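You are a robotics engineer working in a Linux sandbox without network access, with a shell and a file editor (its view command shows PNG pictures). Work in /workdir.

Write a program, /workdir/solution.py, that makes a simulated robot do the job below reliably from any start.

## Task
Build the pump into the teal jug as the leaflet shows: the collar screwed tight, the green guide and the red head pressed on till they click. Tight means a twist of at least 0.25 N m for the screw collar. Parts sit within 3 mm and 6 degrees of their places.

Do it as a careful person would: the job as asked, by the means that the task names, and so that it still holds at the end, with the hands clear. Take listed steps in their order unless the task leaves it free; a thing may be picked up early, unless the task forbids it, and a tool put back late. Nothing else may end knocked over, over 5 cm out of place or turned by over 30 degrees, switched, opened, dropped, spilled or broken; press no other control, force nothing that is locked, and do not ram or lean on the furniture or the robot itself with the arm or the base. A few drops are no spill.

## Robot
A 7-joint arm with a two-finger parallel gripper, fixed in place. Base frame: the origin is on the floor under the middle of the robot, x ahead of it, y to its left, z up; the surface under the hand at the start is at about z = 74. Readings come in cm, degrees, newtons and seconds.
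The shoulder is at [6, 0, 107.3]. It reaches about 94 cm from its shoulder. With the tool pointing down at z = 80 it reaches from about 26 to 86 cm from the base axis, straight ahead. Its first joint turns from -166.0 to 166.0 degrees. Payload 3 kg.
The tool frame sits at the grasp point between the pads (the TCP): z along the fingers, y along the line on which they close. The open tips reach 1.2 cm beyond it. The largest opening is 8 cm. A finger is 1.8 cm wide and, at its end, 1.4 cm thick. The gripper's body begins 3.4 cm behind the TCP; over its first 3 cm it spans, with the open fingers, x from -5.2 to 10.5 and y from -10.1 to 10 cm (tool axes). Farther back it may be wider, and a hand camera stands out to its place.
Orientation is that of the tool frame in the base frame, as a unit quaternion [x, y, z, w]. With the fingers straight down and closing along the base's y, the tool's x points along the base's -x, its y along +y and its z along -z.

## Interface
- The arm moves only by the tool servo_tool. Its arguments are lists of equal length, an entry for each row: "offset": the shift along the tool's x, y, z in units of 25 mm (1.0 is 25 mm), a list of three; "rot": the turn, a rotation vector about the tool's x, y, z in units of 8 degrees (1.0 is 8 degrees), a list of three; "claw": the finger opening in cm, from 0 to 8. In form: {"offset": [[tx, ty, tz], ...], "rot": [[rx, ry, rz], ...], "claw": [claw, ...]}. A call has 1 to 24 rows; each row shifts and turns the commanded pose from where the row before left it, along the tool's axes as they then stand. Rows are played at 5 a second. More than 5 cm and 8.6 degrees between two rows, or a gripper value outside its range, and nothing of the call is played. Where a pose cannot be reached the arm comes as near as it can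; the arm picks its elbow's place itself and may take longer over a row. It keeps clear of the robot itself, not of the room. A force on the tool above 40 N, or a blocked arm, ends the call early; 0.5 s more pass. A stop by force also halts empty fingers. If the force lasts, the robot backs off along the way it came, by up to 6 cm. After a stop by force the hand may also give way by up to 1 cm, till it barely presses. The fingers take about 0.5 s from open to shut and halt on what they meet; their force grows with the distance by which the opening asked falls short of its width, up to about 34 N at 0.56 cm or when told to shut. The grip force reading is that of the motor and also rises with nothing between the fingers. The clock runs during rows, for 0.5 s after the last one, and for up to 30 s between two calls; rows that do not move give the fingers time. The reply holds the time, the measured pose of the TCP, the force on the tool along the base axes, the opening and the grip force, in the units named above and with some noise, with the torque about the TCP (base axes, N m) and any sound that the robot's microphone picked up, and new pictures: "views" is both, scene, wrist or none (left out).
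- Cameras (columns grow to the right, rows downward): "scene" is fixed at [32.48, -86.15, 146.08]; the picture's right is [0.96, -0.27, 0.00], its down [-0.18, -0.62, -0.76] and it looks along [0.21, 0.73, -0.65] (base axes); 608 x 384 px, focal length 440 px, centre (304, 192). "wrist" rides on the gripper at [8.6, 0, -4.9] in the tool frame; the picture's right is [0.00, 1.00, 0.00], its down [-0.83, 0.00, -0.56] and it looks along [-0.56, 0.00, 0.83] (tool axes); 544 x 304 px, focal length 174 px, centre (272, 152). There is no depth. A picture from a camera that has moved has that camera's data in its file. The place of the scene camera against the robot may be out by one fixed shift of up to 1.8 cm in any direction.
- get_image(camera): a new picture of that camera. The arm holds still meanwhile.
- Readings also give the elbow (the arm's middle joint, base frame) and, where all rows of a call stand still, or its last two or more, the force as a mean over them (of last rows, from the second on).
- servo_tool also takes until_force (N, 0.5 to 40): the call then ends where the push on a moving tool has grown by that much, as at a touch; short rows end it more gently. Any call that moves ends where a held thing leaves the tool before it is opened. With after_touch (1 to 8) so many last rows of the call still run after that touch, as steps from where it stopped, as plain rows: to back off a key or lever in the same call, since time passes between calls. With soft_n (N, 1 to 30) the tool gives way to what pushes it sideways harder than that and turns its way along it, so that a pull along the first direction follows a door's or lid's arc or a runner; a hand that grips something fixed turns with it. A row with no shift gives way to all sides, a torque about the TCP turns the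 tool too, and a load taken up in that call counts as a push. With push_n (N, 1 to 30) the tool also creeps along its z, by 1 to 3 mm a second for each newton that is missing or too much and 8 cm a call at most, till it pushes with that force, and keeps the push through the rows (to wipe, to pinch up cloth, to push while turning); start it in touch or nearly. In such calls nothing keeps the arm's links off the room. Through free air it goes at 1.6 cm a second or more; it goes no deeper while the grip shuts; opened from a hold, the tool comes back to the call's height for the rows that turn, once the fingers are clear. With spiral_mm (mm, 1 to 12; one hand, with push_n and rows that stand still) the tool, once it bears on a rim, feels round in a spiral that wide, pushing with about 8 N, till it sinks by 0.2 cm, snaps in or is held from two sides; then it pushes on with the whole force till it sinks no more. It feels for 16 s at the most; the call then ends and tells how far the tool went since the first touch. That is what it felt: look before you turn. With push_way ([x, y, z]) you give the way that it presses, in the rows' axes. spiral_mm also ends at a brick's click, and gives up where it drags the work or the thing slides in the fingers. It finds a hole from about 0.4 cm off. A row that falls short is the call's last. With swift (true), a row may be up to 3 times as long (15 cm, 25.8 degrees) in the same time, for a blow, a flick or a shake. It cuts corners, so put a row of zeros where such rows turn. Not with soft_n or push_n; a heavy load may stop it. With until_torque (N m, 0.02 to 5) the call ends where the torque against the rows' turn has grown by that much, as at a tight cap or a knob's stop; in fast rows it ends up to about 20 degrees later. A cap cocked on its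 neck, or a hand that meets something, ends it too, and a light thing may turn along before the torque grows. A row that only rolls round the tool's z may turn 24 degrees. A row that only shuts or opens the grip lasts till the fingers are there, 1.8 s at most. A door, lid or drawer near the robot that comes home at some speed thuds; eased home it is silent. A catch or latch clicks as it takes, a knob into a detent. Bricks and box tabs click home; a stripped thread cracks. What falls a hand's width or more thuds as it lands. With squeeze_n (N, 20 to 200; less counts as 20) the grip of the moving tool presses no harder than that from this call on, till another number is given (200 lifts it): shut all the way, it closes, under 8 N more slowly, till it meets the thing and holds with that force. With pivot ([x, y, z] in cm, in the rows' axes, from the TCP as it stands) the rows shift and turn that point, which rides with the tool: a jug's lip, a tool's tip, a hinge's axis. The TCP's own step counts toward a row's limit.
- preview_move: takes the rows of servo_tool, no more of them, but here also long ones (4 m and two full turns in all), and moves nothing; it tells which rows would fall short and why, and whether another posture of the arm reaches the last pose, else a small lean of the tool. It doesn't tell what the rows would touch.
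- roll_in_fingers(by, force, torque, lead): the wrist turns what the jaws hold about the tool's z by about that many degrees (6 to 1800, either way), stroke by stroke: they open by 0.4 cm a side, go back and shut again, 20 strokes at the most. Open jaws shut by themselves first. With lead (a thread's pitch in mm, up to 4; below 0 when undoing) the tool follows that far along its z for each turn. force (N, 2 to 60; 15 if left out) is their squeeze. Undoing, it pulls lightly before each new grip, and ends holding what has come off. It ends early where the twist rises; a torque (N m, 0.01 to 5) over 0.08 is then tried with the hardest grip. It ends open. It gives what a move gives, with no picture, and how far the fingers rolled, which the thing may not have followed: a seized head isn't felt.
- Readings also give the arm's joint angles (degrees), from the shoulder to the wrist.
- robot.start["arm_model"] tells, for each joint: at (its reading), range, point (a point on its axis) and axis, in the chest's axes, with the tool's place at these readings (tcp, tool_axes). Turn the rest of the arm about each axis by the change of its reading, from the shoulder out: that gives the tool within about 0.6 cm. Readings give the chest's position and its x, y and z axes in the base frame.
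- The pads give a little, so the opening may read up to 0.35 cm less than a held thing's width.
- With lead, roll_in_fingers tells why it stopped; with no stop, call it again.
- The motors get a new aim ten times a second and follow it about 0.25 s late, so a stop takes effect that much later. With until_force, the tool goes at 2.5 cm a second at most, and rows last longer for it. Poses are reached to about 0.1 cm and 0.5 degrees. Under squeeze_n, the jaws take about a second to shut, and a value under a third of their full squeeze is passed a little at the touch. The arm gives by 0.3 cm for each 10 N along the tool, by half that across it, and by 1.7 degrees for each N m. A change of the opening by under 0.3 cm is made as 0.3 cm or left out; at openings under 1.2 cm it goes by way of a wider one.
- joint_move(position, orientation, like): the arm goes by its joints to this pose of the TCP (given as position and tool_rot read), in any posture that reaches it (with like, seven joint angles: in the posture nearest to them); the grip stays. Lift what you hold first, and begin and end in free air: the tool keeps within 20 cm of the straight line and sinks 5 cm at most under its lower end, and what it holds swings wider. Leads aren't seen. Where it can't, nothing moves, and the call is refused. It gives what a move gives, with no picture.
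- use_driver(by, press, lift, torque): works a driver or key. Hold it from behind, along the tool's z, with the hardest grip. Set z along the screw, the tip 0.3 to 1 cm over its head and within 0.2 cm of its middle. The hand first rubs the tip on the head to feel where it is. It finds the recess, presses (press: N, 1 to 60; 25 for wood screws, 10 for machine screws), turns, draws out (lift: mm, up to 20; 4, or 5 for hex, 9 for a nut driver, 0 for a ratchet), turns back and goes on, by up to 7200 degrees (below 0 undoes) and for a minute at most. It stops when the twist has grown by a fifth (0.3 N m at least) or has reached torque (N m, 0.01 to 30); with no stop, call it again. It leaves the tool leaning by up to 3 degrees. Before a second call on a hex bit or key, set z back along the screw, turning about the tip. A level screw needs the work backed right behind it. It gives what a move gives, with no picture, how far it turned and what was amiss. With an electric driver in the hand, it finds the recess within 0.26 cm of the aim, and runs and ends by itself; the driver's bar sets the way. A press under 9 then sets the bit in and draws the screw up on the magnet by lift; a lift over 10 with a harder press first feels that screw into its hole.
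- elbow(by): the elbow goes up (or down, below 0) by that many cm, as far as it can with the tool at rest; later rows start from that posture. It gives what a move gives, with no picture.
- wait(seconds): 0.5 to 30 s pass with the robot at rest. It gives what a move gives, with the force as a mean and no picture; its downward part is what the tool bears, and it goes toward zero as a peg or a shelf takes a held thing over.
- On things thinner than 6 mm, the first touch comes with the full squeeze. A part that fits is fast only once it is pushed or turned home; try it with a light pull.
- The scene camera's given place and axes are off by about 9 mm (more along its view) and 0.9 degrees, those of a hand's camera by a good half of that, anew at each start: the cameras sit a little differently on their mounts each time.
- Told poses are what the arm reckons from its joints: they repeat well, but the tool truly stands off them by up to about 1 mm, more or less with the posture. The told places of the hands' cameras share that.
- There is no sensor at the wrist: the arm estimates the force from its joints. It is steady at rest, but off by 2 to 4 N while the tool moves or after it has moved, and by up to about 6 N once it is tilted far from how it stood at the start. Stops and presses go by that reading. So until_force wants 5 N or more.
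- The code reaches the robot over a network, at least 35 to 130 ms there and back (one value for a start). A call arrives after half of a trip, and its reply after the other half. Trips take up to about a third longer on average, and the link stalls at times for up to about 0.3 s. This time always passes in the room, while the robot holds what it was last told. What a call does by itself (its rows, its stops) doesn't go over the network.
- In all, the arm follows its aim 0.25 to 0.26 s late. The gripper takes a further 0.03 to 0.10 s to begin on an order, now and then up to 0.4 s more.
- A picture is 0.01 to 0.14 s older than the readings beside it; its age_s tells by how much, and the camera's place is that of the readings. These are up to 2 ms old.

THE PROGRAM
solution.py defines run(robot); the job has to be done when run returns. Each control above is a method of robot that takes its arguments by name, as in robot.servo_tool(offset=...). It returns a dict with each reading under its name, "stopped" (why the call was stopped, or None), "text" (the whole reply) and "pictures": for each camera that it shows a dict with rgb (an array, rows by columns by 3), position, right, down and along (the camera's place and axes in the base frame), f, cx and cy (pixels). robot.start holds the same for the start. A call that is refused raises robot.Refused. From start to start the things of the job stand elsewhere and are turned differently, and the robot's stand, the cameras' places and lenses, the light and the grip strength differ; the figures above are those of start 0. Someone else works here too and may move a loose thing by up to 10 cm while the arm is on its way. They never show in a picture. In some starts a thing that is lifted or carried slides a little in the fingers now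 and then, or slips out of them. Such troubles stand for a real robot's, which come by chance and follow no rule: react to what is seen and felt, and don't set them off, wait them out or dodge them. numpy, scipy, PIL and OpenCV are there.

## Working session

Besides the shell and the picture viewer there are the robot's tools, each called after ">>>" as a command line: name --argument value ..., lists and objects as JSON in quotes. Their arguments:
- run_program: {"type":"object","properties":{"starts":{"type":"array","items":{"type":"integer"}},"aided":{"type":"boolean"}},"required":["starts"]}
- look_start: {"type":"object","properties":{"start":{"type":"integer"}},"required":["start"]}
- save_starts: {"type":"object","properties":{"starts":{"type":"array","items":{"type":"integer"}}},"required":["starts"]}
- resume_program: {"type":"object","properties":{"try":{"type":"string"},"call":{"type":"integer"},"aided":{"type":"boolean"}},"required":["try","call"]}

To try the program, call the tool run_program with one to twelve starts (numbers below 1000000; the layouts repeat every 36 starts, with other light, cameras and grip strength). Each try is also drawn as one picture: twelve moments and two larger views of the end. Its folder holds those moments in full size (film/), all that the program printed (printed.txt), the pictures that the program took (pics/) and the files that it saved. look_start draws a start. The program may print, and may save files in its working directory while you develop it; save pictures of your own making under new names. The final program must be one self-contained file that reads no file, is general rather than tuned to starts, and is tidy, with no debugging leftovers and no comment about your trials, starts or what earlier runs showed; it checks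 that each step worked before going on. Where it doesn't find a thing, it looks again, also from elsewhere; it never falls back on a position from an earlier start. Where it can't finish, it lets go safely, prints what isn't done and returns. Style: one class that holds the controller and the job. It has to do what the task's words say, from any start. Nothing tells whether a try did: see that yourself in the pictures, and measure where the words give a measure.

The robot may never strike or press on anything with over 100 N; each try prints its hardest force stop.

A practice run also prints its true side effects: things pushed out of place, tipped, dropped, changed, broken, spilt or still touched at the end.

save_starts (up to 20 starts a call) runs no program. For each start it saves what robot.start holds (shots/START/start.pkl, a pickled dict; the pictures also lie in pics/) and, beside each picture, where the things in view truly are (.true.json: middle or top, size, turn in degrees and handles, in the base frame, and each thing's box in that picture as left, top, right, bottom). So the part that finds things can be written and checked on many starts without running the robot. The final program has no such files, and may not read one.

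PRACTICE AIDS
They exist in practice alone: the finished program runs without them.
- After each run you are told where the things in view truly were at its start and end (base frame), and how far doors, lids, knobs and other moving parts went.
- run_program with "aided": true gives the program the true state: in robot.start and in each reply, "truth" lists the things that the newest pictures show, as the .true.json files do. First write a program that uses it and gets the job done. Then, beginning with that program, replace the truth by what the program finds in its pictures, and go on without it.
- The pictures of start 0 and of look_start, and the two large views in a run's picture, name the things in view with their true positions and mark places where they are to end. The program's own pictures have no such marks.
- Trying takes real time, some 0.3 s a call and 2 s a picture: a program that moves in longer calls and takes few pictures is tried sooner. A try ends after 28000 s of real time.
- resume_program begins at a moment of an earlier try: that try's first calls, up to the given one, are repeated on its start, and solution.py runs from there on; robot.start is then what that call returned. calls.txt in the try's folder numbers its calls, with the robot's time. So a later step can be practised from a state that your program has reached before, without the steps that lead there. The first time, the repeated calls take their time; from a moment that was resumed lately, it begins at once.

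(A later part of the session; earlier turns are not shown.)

View /workdir/dev/m1.png

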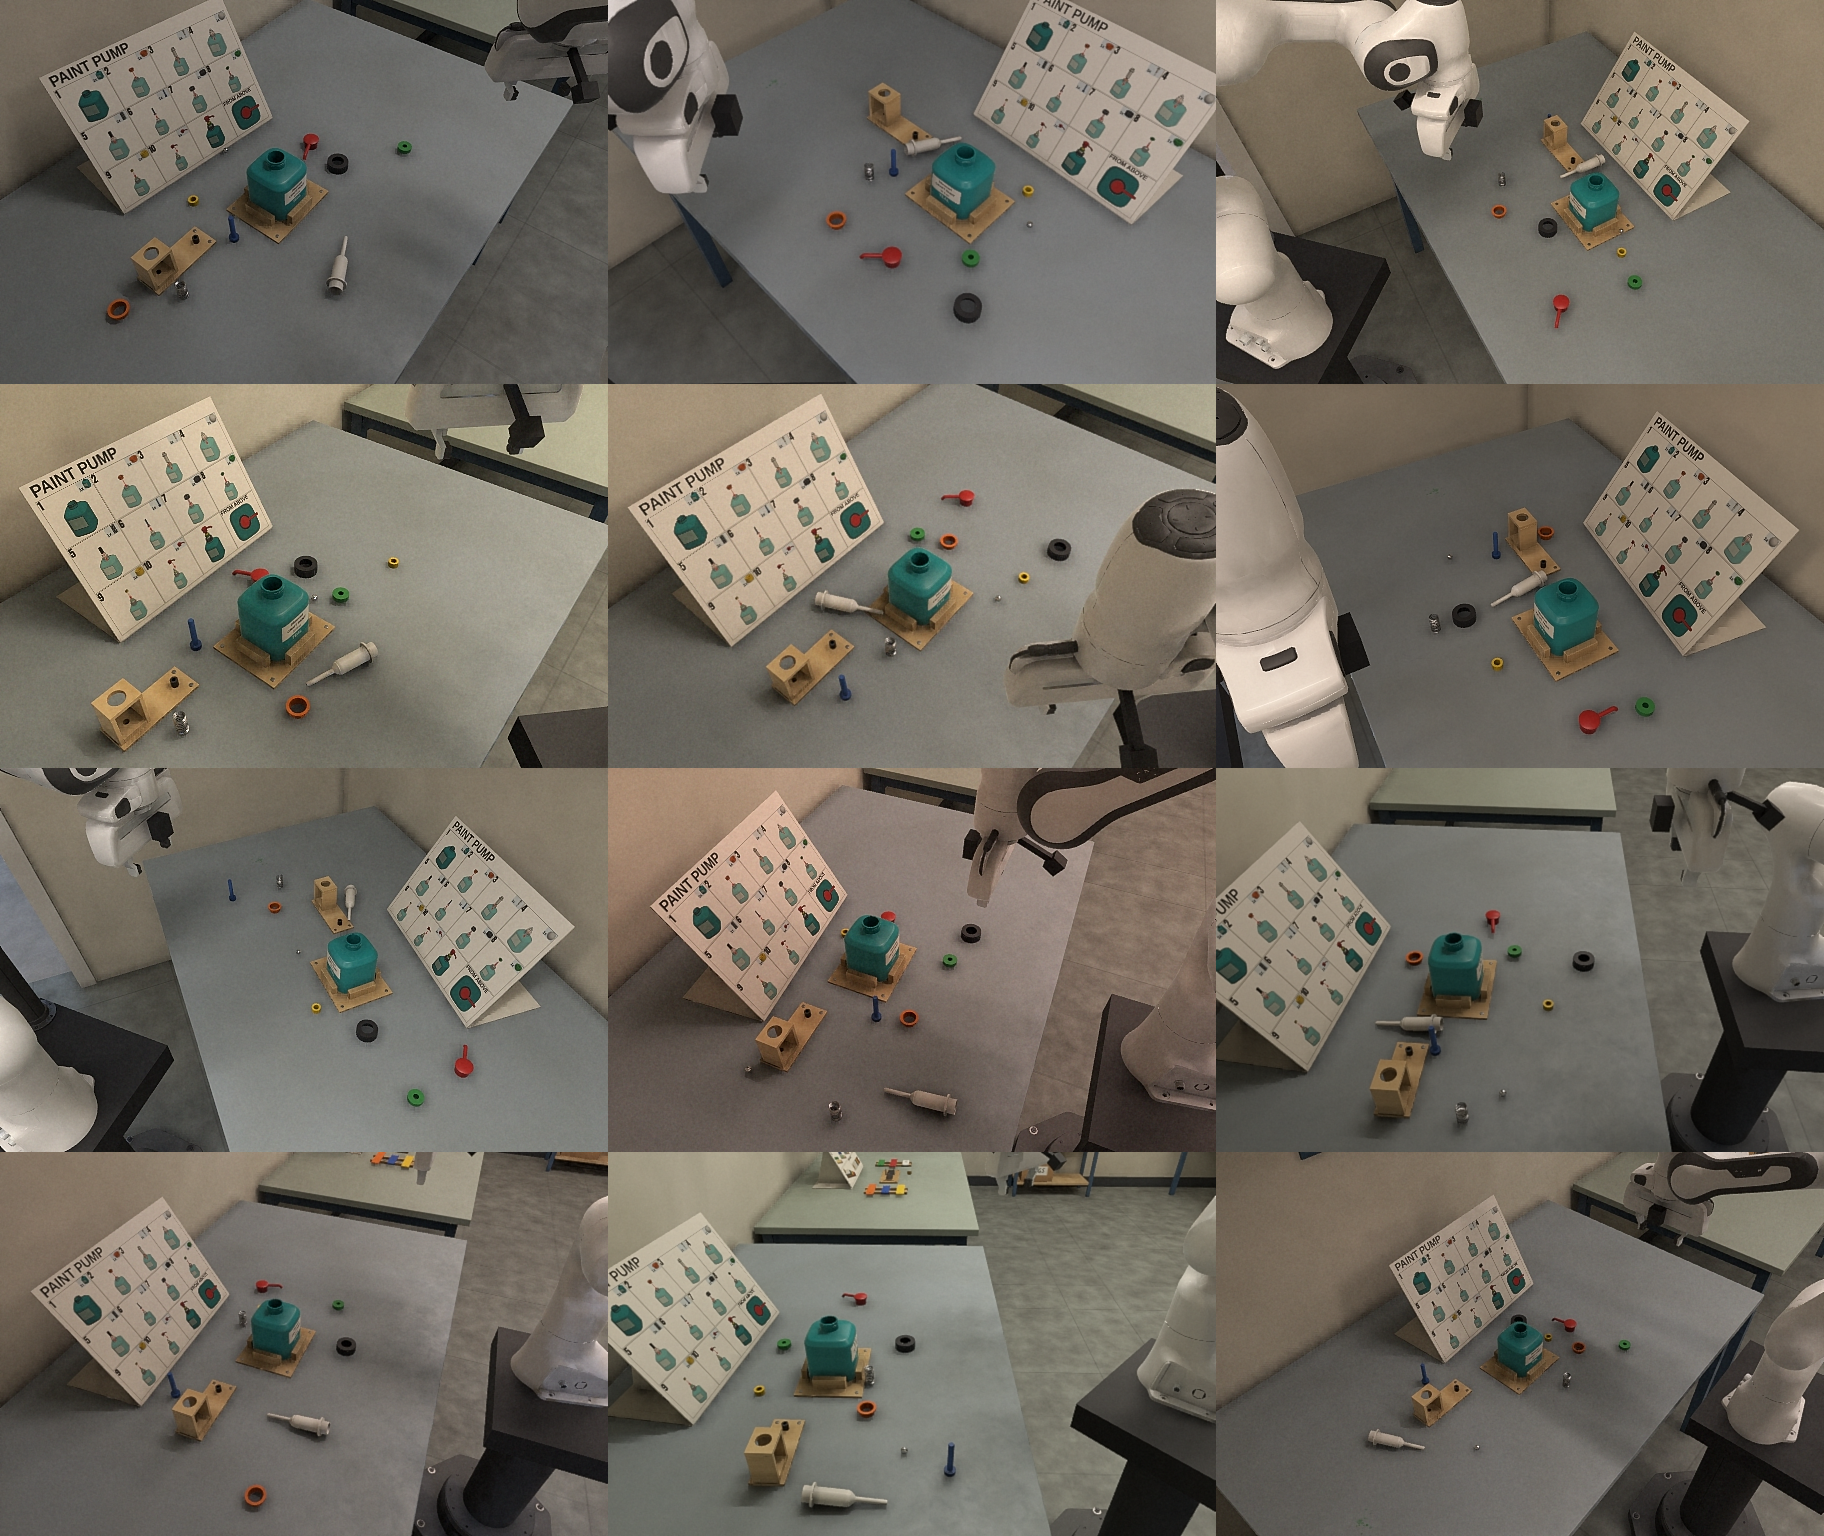

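View /workdir/dev/m2.png

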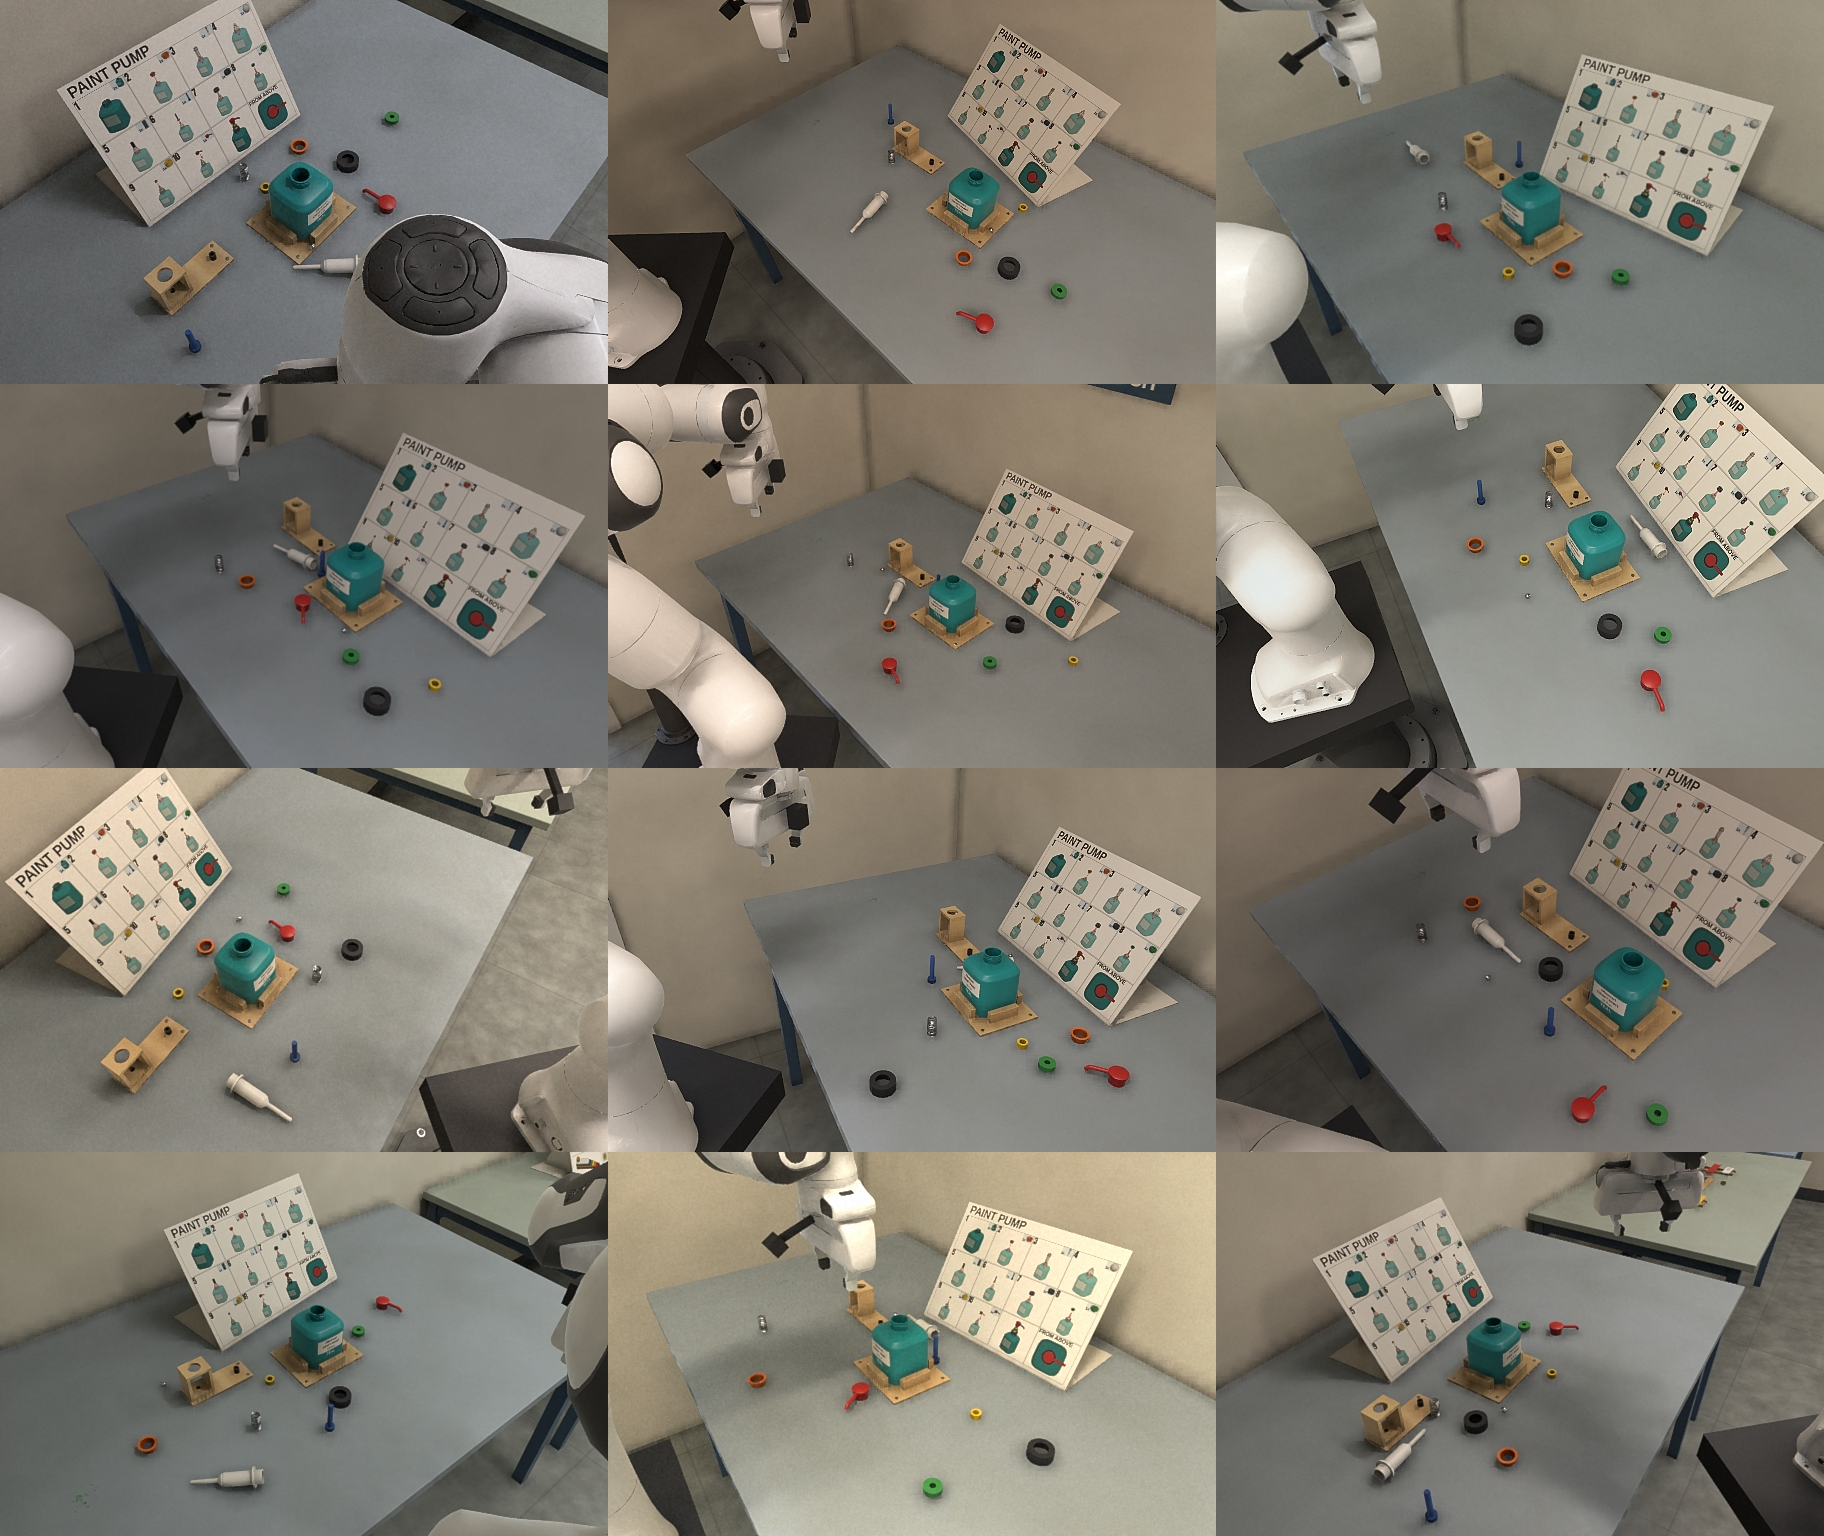

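```bash
cd /workdir; cat > dev/u.py <<'E'
import json,pickle,numpy as np
from PIL import Image
def load(s): return pickle.load(open(f'/workdir/shots/{s}/start.pkl','rb'))
def truth(s):
    T={}
    for c in('scene','wrist'):
        for t in json.load(open(f'/workdir/shots/{s}/pics/000_{c}.true.json'))['things']: T[t['name']]=t
    return T
def ray(p,u,v):
    d=np.array(p['along'])+np.array(p['right'])*(u-p['cx'])/p['f']+np.array(p['down'])*(v-p['cy'])/p['f']
    return np.array(p['position']),d/np.linalg.norm(d)
def onz(p,u,v,z):
    o,d=ray(p,u,v); return o+d*(z-o[2])/d[2]
def proj(p,X):
    d=np.asarray(X,float)-np.array(p['position']); z=d@np.array(p['along'])
    return np.stack([p['cx']+p['f']*(d@np.array(p['right']))/z,p['cy']+p['f']*(d@np.array(p['down']))/z],-1)
def pic(path):
    p=json.load(open(path.replace('.png','.json'))); p['rgb']=np.array(Image.open(path).convert('RGB')); return p
def sheet(paths,out,cols=3,scale=1,crop=None):
    ims=[Image.open(p).convert('RGB') if isinstance(p,str) else Image.fromarray(p) for p in paths]
    if crop: ims=[m.crop(crop) for m in ims]
    ims=[m.resize((int(m.width*scale),int(m.height*scale)),Image.BICUBIC) for m in ims]
    w=max(m.width for m in ims);h=max(m.height for m in ims)
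    W=Image.new('RGB',(w*cols,h*((len(ims)+cols-1)//cols)))
    for i,m in enumerate(ims): W.paste(m,(w*(i%cols),h*(i//cols)))
    W.save(out)
E
cd dev; python3 -c "
from u import *
sheet(['../shots/10/pics/000_scene.png','../shots/10/pics/000_wrist.png'],'m.png',cols=1,scale=2)
"
```

```text
(no output)
```

View /workdir/dev/m.png

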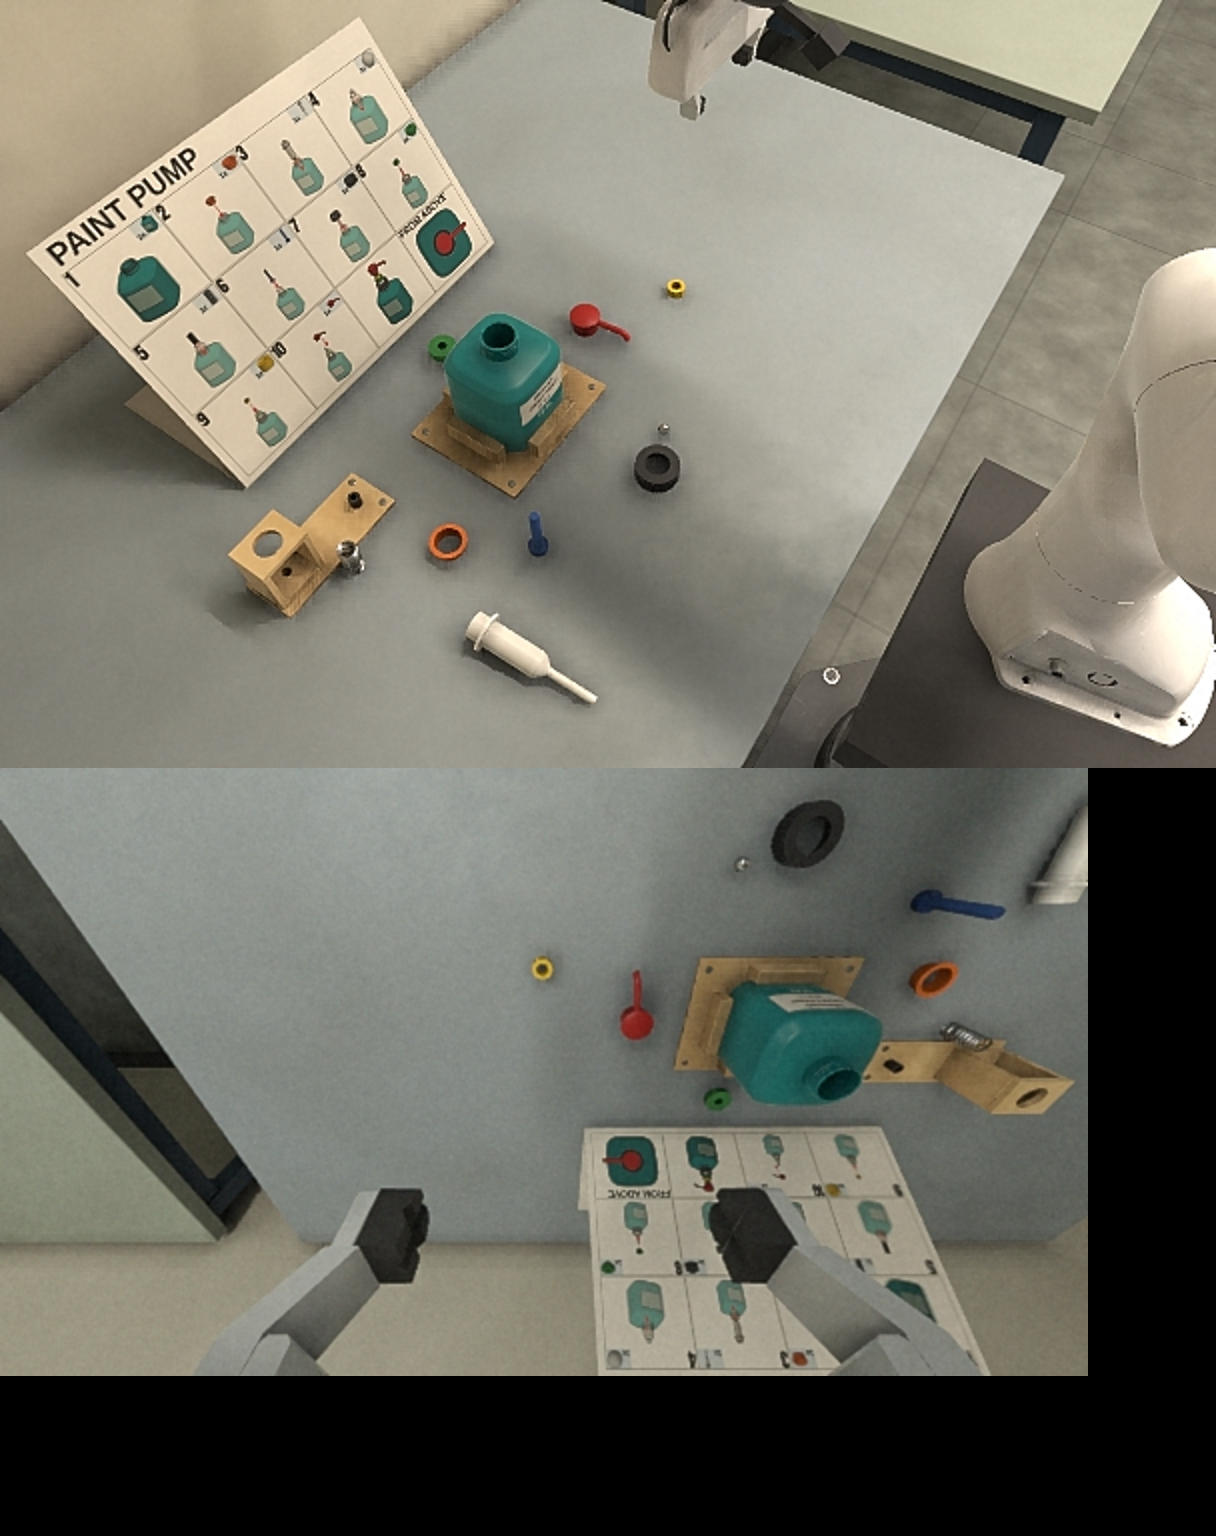

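```bash
cd /workdir/dev; python3 -c "
from u import *
d=load(10); S=d['pictures']['scene']; W=d['pictures']['wrist']
print(onz(S,246/2,488/2,74),onz(S,494/2,245/2,74))
print(onz(W,880/2,(1127-768)/2,74),onz(W,585/2,(1129-768)/2,74))
# top corners: same y as bottom
for (u,v),y in (((27,251),onz(S,246/2,488/2,74)[1]),((360,18),onz(S,494/2,245/2,74)[1])):
    o,r=ray(S,u/2,v/2); print(o+r*(y-o[1])/r[1])
for uv in ((413,434),(515,496),(606,386),(352,474),(396,502),(290,617)): print(onz(S,uv[0]/2,uv[1]/2,74.5))
for uv in ((702,957),(863,958),(675,1069)): print(onz(W,uv[0]/2,(uv[1]-768)/2,74.5))
"
```

```text
[79.66106322 33.9017283  74.        ] [78.75075536 -7.0017209  74.        ]
[79.54020922 34.74809322 74.        ] [79.74686902 -8.25405794 74.        ]
[ 91.47725167  33.9017283  102.67874119]
[ 92.98287895  -7.0017209  100.18311264]
[69.21412054 19.67078728 74.5       ]
[55.76707389 19.66162625 74.5       ]
[55.44338391  3.28818318 74.5       ]
[71.36339584 26.8407175  74.5       ]
[65.44938725 26.81470285 74.5       ]
[65.89037872 41.4794046  74.5       ]
[54.81479704  2.36469565 74.5       ]
[54.9763891  19.29319414 74.5       ]
[68.90943456  2.48271774 74.5       ]
```

```bash
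cd /workdir; cat > dev/base.py <<'E'
import numpy as np, json
from scipy.spatial.transform import Rotation as Rot
from PIL import Image
def unit(v): v=np.asarray(v,float); return v/np.linalg.norm(v)
def frame(z,x):
    z=unit(z); x=np.asarray(x,float); x=unit(x-z*(x@z)); return np.stack([x,np.cross(z,x),z],1)
def down(yaw=0,lean=0):
    """yaw: heading (deg) of -x_tool; lean: fingers point forward by that much"""
    return (Rot.from_euler('z',yaw,degrees=True)*Rot.from_euler('y',-lean,degrees=True)).as_matrix()@np.diag([-1.,1,-1])
CAM=np.array([8.6,0,-4.9])
class B:
    def __init__(s,robot):
        s.r=robot; s.take(robot.start); s.claw=robot.start['opening']; s.n=0
    def take(s,o):
        s.o=o; s.p=np.array(o['position'],float); s.R=Rot.from_quat(o['tool_rot']).as_matrix(); return o
    def rows(s,p0,R0,p1,R1,step=4.0,ang=8.0):
        rv=Rot.from_matrix(R0.T@R1).as_rotvec(degrees=True)
        n=int(max(1,np.ceil(np.linalg.norm(p1-p0)/step),np.ceil(np.linalg.norm(rv)/ang)))
        off=[];rot=[];R=R0
        for i in range(n):
            off.append((R.T@(p1-p0)/n/2.5).tolist()); rot.append((rv/n/8).tolist())
            R=R@Rot.from_rotvec(rv/n,degrees=True).as_matrix()
        return off,rot
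    def go(s,p=None,R=None,claw=None,step=4.0,ang=8.0,hold=0,**kw):
        p=s.p if p is None else np.asarray(p,float); R=s.R if R is None else R
        if claw is not None: s.claw=claw
        off,rot=s.rows(s.p,s.R,p,R,step,ang)
        off+=[[0,0,0]]*hold; rot+=[[0,0,0]]*hold
        for i in range(0,len(off),24):
            o=s.take(s.r.servo_tool(offset=off[i:i+24],rot=rot[i:i+24],claw=[s.claw]*len(off[i:i+24]),views='none',**kw))
            if o['stopped']: print('STOP',o['stopped']); break
        return o
    def snap(s,name=None,cam='wrist'):
        o=s.r.get_image(camera=cam); p=o['pictures'][cam]
        if name:
            Image.fromarray(p['rgb']).save(name+'.png')
            d={k:(np.asarray(v).tolist()) for k,v in p.items() if k!='rgb'}
            d['tcp']=s.p.tolist(); d['R']=s.R.tolist()
            if 'truth' in o: d['truth']=o['truth']
            json.dump(d,open(name+'.json','w'))
        return p
E
cat > solution.py <<'E'
import sys, os
sys.path.insert(0,'/workdir/dev')
from base import *
def run(robot):
    print(os.getcwd(), [a for a in dir(robot) if not a.startswith('_')])
    b=B(robot)
    print(robot.start.get('truth'))
    o=b.go([60,10,108],down(0,0)); print(o['text']); print(o.keys())
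    n=np.array([np.cos(np.radians(25)),0,-np.sin(np.radians(25))])
    up=np.array([np.sin(np.radians(25)),0,np.cos(np.radians(25))])
    R=down(0,45)
    b.go([66,10,106],R); b.snap('all')
    for i,h in enumerate((23,14,6)):
        for j,y in enumerate((29,19,8,-3)[::(1 if i%2==0 else -1)]):
            c=np.array([79.7,y,74])+up*h-n*(12.5 if i<2 else 14)+up*(0 if i<2 else 4)
            R=down(0,45 if i<2 else 30)
            p=c-R@CAM
            o=b.go(p,R); print(p,b.p,o['joint angles'])
            b.snap(f'leaf{i}{j}')
    b.go([66,-3,108],down(0,20))
E
```

```text
(no output)
```

```bash
cd /workdir/dev; python3 -c "
from base import *
n=np.array([np.cos(np.radians(25)),0,-np.sin(np.radians(25))])
up=np.array([np.sin(np.radians(25)),0,np.cos(np.radians(25))])
for i,h in enumerate((23,14,6)):
    c=np.array([79.7,0,74])+up*h-n*(12.5 if i<2 else 14)+up*(0 if i<2 else 4)
    R=down(0,45 if i<2 else 30)
    p=c-R@CAM
    print(c,p,(np.array([79.7,0,74])-p)@n, R@np.array([-.56,0,.83]), R[:,2])
"
```

```text
[ 78.09137268   0.         100.12780737] [ 87.63731423   0.         102.74410246] 4.9541329255482935 [ 0.98287843  0.         -0.19091883] [ 0.70710678  0.         -0.70710678]
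[74.28780833  0.         91.97103729] [83.83374987  0.         94.58733238] 4.954132925548283 [ 0.98287843  0.         -0.19091883] [ 0.70710678  0.         -0.70710678]
[71.2378736   0.         88.97973353] [81.13569207  0.         89.03620906] 5.053397630364941 [ 0.89997423  0.         -0.43880109] [ 0.5        0.        -0.8660254]
```

>>> run_program --starts '[10]' --aided true

```text
start 10: the program ran to its end; ended at 26 s after 28 calls; force stops 0; side effects: none; picture: runs/004_start10/film.png
truly, at the start (base frame, cm): neck seal middle [57.0, 26.3, 74.7], turned 136.0 degrees; pump barrel middle [42.9, 31.4, 75.3], turned 90.0 degrees; valve ball middle [46.4, 3.0, 74.6], turned 7.0 degrees; pump spring middle [63.4, 33.1, 76.0], turned 124.0 degrees; pump piston middle [49.5, 21.6, 77.5], turned 104.0 degrees; dose ring middle [55.7, -15.0, 74.6], turned -119.0 degrees; screw collar middle [44.3, 7.7, 75.0], turned 167.0 degrees; stem guide middle [73.0, 7.9, 74.8], turned -101.0 degrees; pump head middle [59.7, -4.7, 75.2], turned -173.0 degrees; teal quart jug middle [61.8, 10.0, 81.0], turned -90.0 degrees
truly, at the end (base frame, cm): neck seal middle [57.0, 26.3, 74.7], turned 136.0 degrees; pump barrel middle [42.9, 31.4, 75.3], turned 90.0 degrees; pump spring middle [63.4, 33.1, 76.0], turned 124.0 degrees; pump piston middle [49.5, 21.6, 77.5], turned 104.0 degrees; dose ring middle [55.7, -15.0, 74.6], turned -119.0 degrees; screw collar middle [44.3, 7.7, 75.0], turned 167.0 degrees; stem guide middle [73.0, 7.9, 74.8], turned -101.0 degrees; pump head middle [59.7, -4.7, 75.2], turned -173.0 degrees; teal quart jug middle [61.8, 10.0, 81.0], turned -90.0 degrees; pump leaflet middle [88.3, 11.9, 87.3], turned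 -90.0 degrees
], 'size': [2.1, 2.1, 1.2], 'yaw': -119.0, 'tilt': 0, 'foot_top_z': [74.0, 75.2]}, {'name': 'screw collar', 'centre': [44.3, 7.7, 75.0], 'size': [4.8, 4.8, 2.0], 'yaw': 167.0, 'tilt': 0, 'foot_top_z': [74.0, 76.0]}, {'name': 'stem guide', 'centre': [73.0, 7.9, 74.8], 'size': [3.2, 3.2, 1.7], 'yaw': -101.0, 'tilt': 0, 'foot_top_z': [74.0, 75.7]}, {'name': 'pump head', 'centre': [59.7, -4.7, 75.2], 'size': [7.7, 3.6, 2.4], 'yaw': -173.0, 'tilt': 0, 'foot_top_z': [74.0, 76.4]}, {'name': 'teal quart jug', 'centre': [61.8, 10.0, 81.0], 'size': [10.0, 10.0, 12.8], 'yaw': -90.0, 'tilt': 0, 'foot_top_z': [74.6, 87.4]}]
t: 1.9
position: [60.04, 10.03, 107.99]
tool_rot: [0.003, 1.0, -0.001, 0.0]
wrist_force: [0.9, 1.3, 1.8]
moment: [-0.01, 0.25, 0.14]
opening: 7.99
grip_force: 0.0
joint angles: [28.2, 0.0, -17.7, 117.2, -0.1, 62.8, 10.9]
elbow: [14.1, 1.5, 138.9]
joints allow a turn about the tool's z of: [100.0, -210.0]
chest position: [0.0, -0.0, 107.3]
chest axes: [[1.0, 0.0, 0.0], [0.0, 1.0, 0.0], [0.0, 0.0, 1.0]]
dict_keys(['stopped', 'text', 't', 'position', 'tool_rot', 'wrist_force', 'moment', 'opening', 'grip_force', 'joint angles', 'elbow', "joints allow a turn about the tool's z of", 'chest position', 'chest axes', 'truth', 'pictures'])
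[ 87.63731423  29.         102.74410246] [ 87.6   29.05 102.77] [21.2, 46.7, -2.0, 70.0, -32.2, 24.0, 45.1]
[ 87.63731423  19.         102.74410246] [ 87.58  19.08 102.71] [13.0, 40.3, -1.2, 82.2, -31.5, 15.1, 39.8]
[ 87.63731423   8.         102.74410246] [ 87.6    7.99 102.83] [0.3, 37.0, 4.3, 88.8, -27.8, 10.1, 28.3]
[ 87.63731423  -3.         102.74410246] [ 87.58  -2.98 102.62] [-15.7, 37.4, 14.5, 90.4, -22.8, 8.9, 13.3]
[83.83374987 -3.         94.58733238] [83.88 -3.03 94.68] [-10.4, 38.6, 5.6, 100.2, -25.2, -3.7, 18.3]
[83.83374987  8.         94.58733238] [83.9   7.89 94.72] [11.9, 38.9, -9.9, 99.7, -21.1, -3.3, 28.7]
[83.83374987 19.         94.58733238] [83.74 19.09 94.61] [28.3, 42.6, -19.2, 94.5, -17.9, 1.1, 36.9]
[83.83374987 29.         94.58733238] [83.83 28.87 94.56] [36.6, 48.0, -21.9, 84.6, -19.2, 8.5, 45.5]
[81.13569207 29.         89.03620906] [81.17 29.14 88.95] [29.0, 48.4, -9.5, 83.2, -14.0, 21.7, 36.3]
[81.13569207 19.         89.03620906] [81.06 18.96 89.11] [19.3, 42.4, -6.3, 94.0, -12.9, 15.4, 27.3]
[81.13569207  8.         89.03620906] [81.14  8.03 89.06] [7.1, 39.4, -1.9, 99.8, -11.5, 11.1, 16.6]
[81.13569207 -3.         89.03620906] [81.11 -2.98 88.99] [-9.3, 39.2, 6.9, 101.2, -8.8, 9.8, 3.0]
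```

```bash
cd /workdir; ls runs/004_start10 runs/004_start10/*/ ; head -c 600 runs/004_start10/printed.txt; echo; cat runs/004_start10/calls.txt | head -8; cd dev; python3 -c "
from u import *
import glob
d='../runs/004_start10/'
def g(n): return np.array(Image.open(d+n+'.png'))[::-1,::-1].copy()
sheet([g('leaf00'),g('leaf01'),g('leaf02'),g('leaf03')],'m.png',cols=2,scale=3,crop=(120,90,424,304))
sheet([g('leaf13'),g('leaf12'),g('leaf11'),g('leaf10')],'m1.png',cols=2,scale=3,crop=(120,90,424,304))
sheet([g('leaf20'),g('leaf21'),g('leaf22'),g('leaf23')],'m2.png',cols=2,scale=3,crop=(120,90,424,304))
"
```

```text
runs/004_start10:
all.json
all.png
calls.txt
film
film.png
leaf00.json
leaf00.png
leaf01.json
leaf01.png
leaf02.json
leaf02.png
leaf03.json
leaf03.png
leaf10.json
leaf10.png
leaf11.json
leaf11.png
leaf12.json
leaf12.png
leaf13.json
leaf13.png
leaf20.json
leaf20.png
leaf21.json
leaf21.png
leaf22.json
leaf22.png
leaf23.json
leaf23.png
pics
printed.txt
solution.py

runs/004_start10/film/:
00_0s.png
01_0s.png
02_6s.png
03_6s.png
04_13s.png
05_13s.png
06_20s.png
07_20s.png
08_26s.png
09_26s.png
10_26s.png
11_26s.png

runs/004_start10/pics/:
000_scene.json
000_scene.png
000_wrist.json
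000_wrist.png
003_wrist.json
003_wrist.png
006_wrist.json
006_wrist.png
008_wrist.json
008_wrist.png
010_wrist.json
010_wrist.png
012_wrist.json
012_wrist.png
015_wrist.json
015_wrist.png
017_wrist.json
017_wrist.png
019_wrist.json
019_wrist.png
021_wrist.json
021_wrist.png
024_wrist.json
024_wrist.png
026_wrist.json
026_wrist.png
028_wrist.json
028_wrist.png
030_wrist.json
030_wrist.png
/workdir/runs/004_start10 ['Refused', 'start']
[{'name': 'neck seal', 'centre': [57.0, 26.3, 74.7], 'size': [3.7, 3.7, 1.5], 'yaw': 136.0, 'tilt': 0, 'foot_top_z': [74.0, 75.5]}, {'name': 'pump barrel', 'centre': [42.9, 31.4, 75.3], 'size': [3.7, 3.7, 13.2], 'yaw': 90.0, 'tilt': 84, 'foot_top_z': [72.1, 78.6]}, {'name': 'valve ball', 'centre': [46.4, 3.0, 74.6], 'size': [1.3, 1.3, 1.3], 'yaw': 7.0, 'tilt': 0, 'foot_top_z': [74.0, 75.3]}, {'name': 'pump spring', 'centre': [63.4, 33.1, 76.0], 'size': [1.9, 1.8, 4.0], 'yaw': 124.0, 'tilt': 0, 'foot_top_z': [74.0, 78.0]}, {'name': 'pump piston', '
1 1.9 s servo_tool
2 3.8 s servo_tool
3 3.9 s get_image
4 6.1 s servo_tool
5 6.2 s get_image
6 7.4 s servo_tool
7 7.5 s get_image
8 9.5 s servo_tool
```

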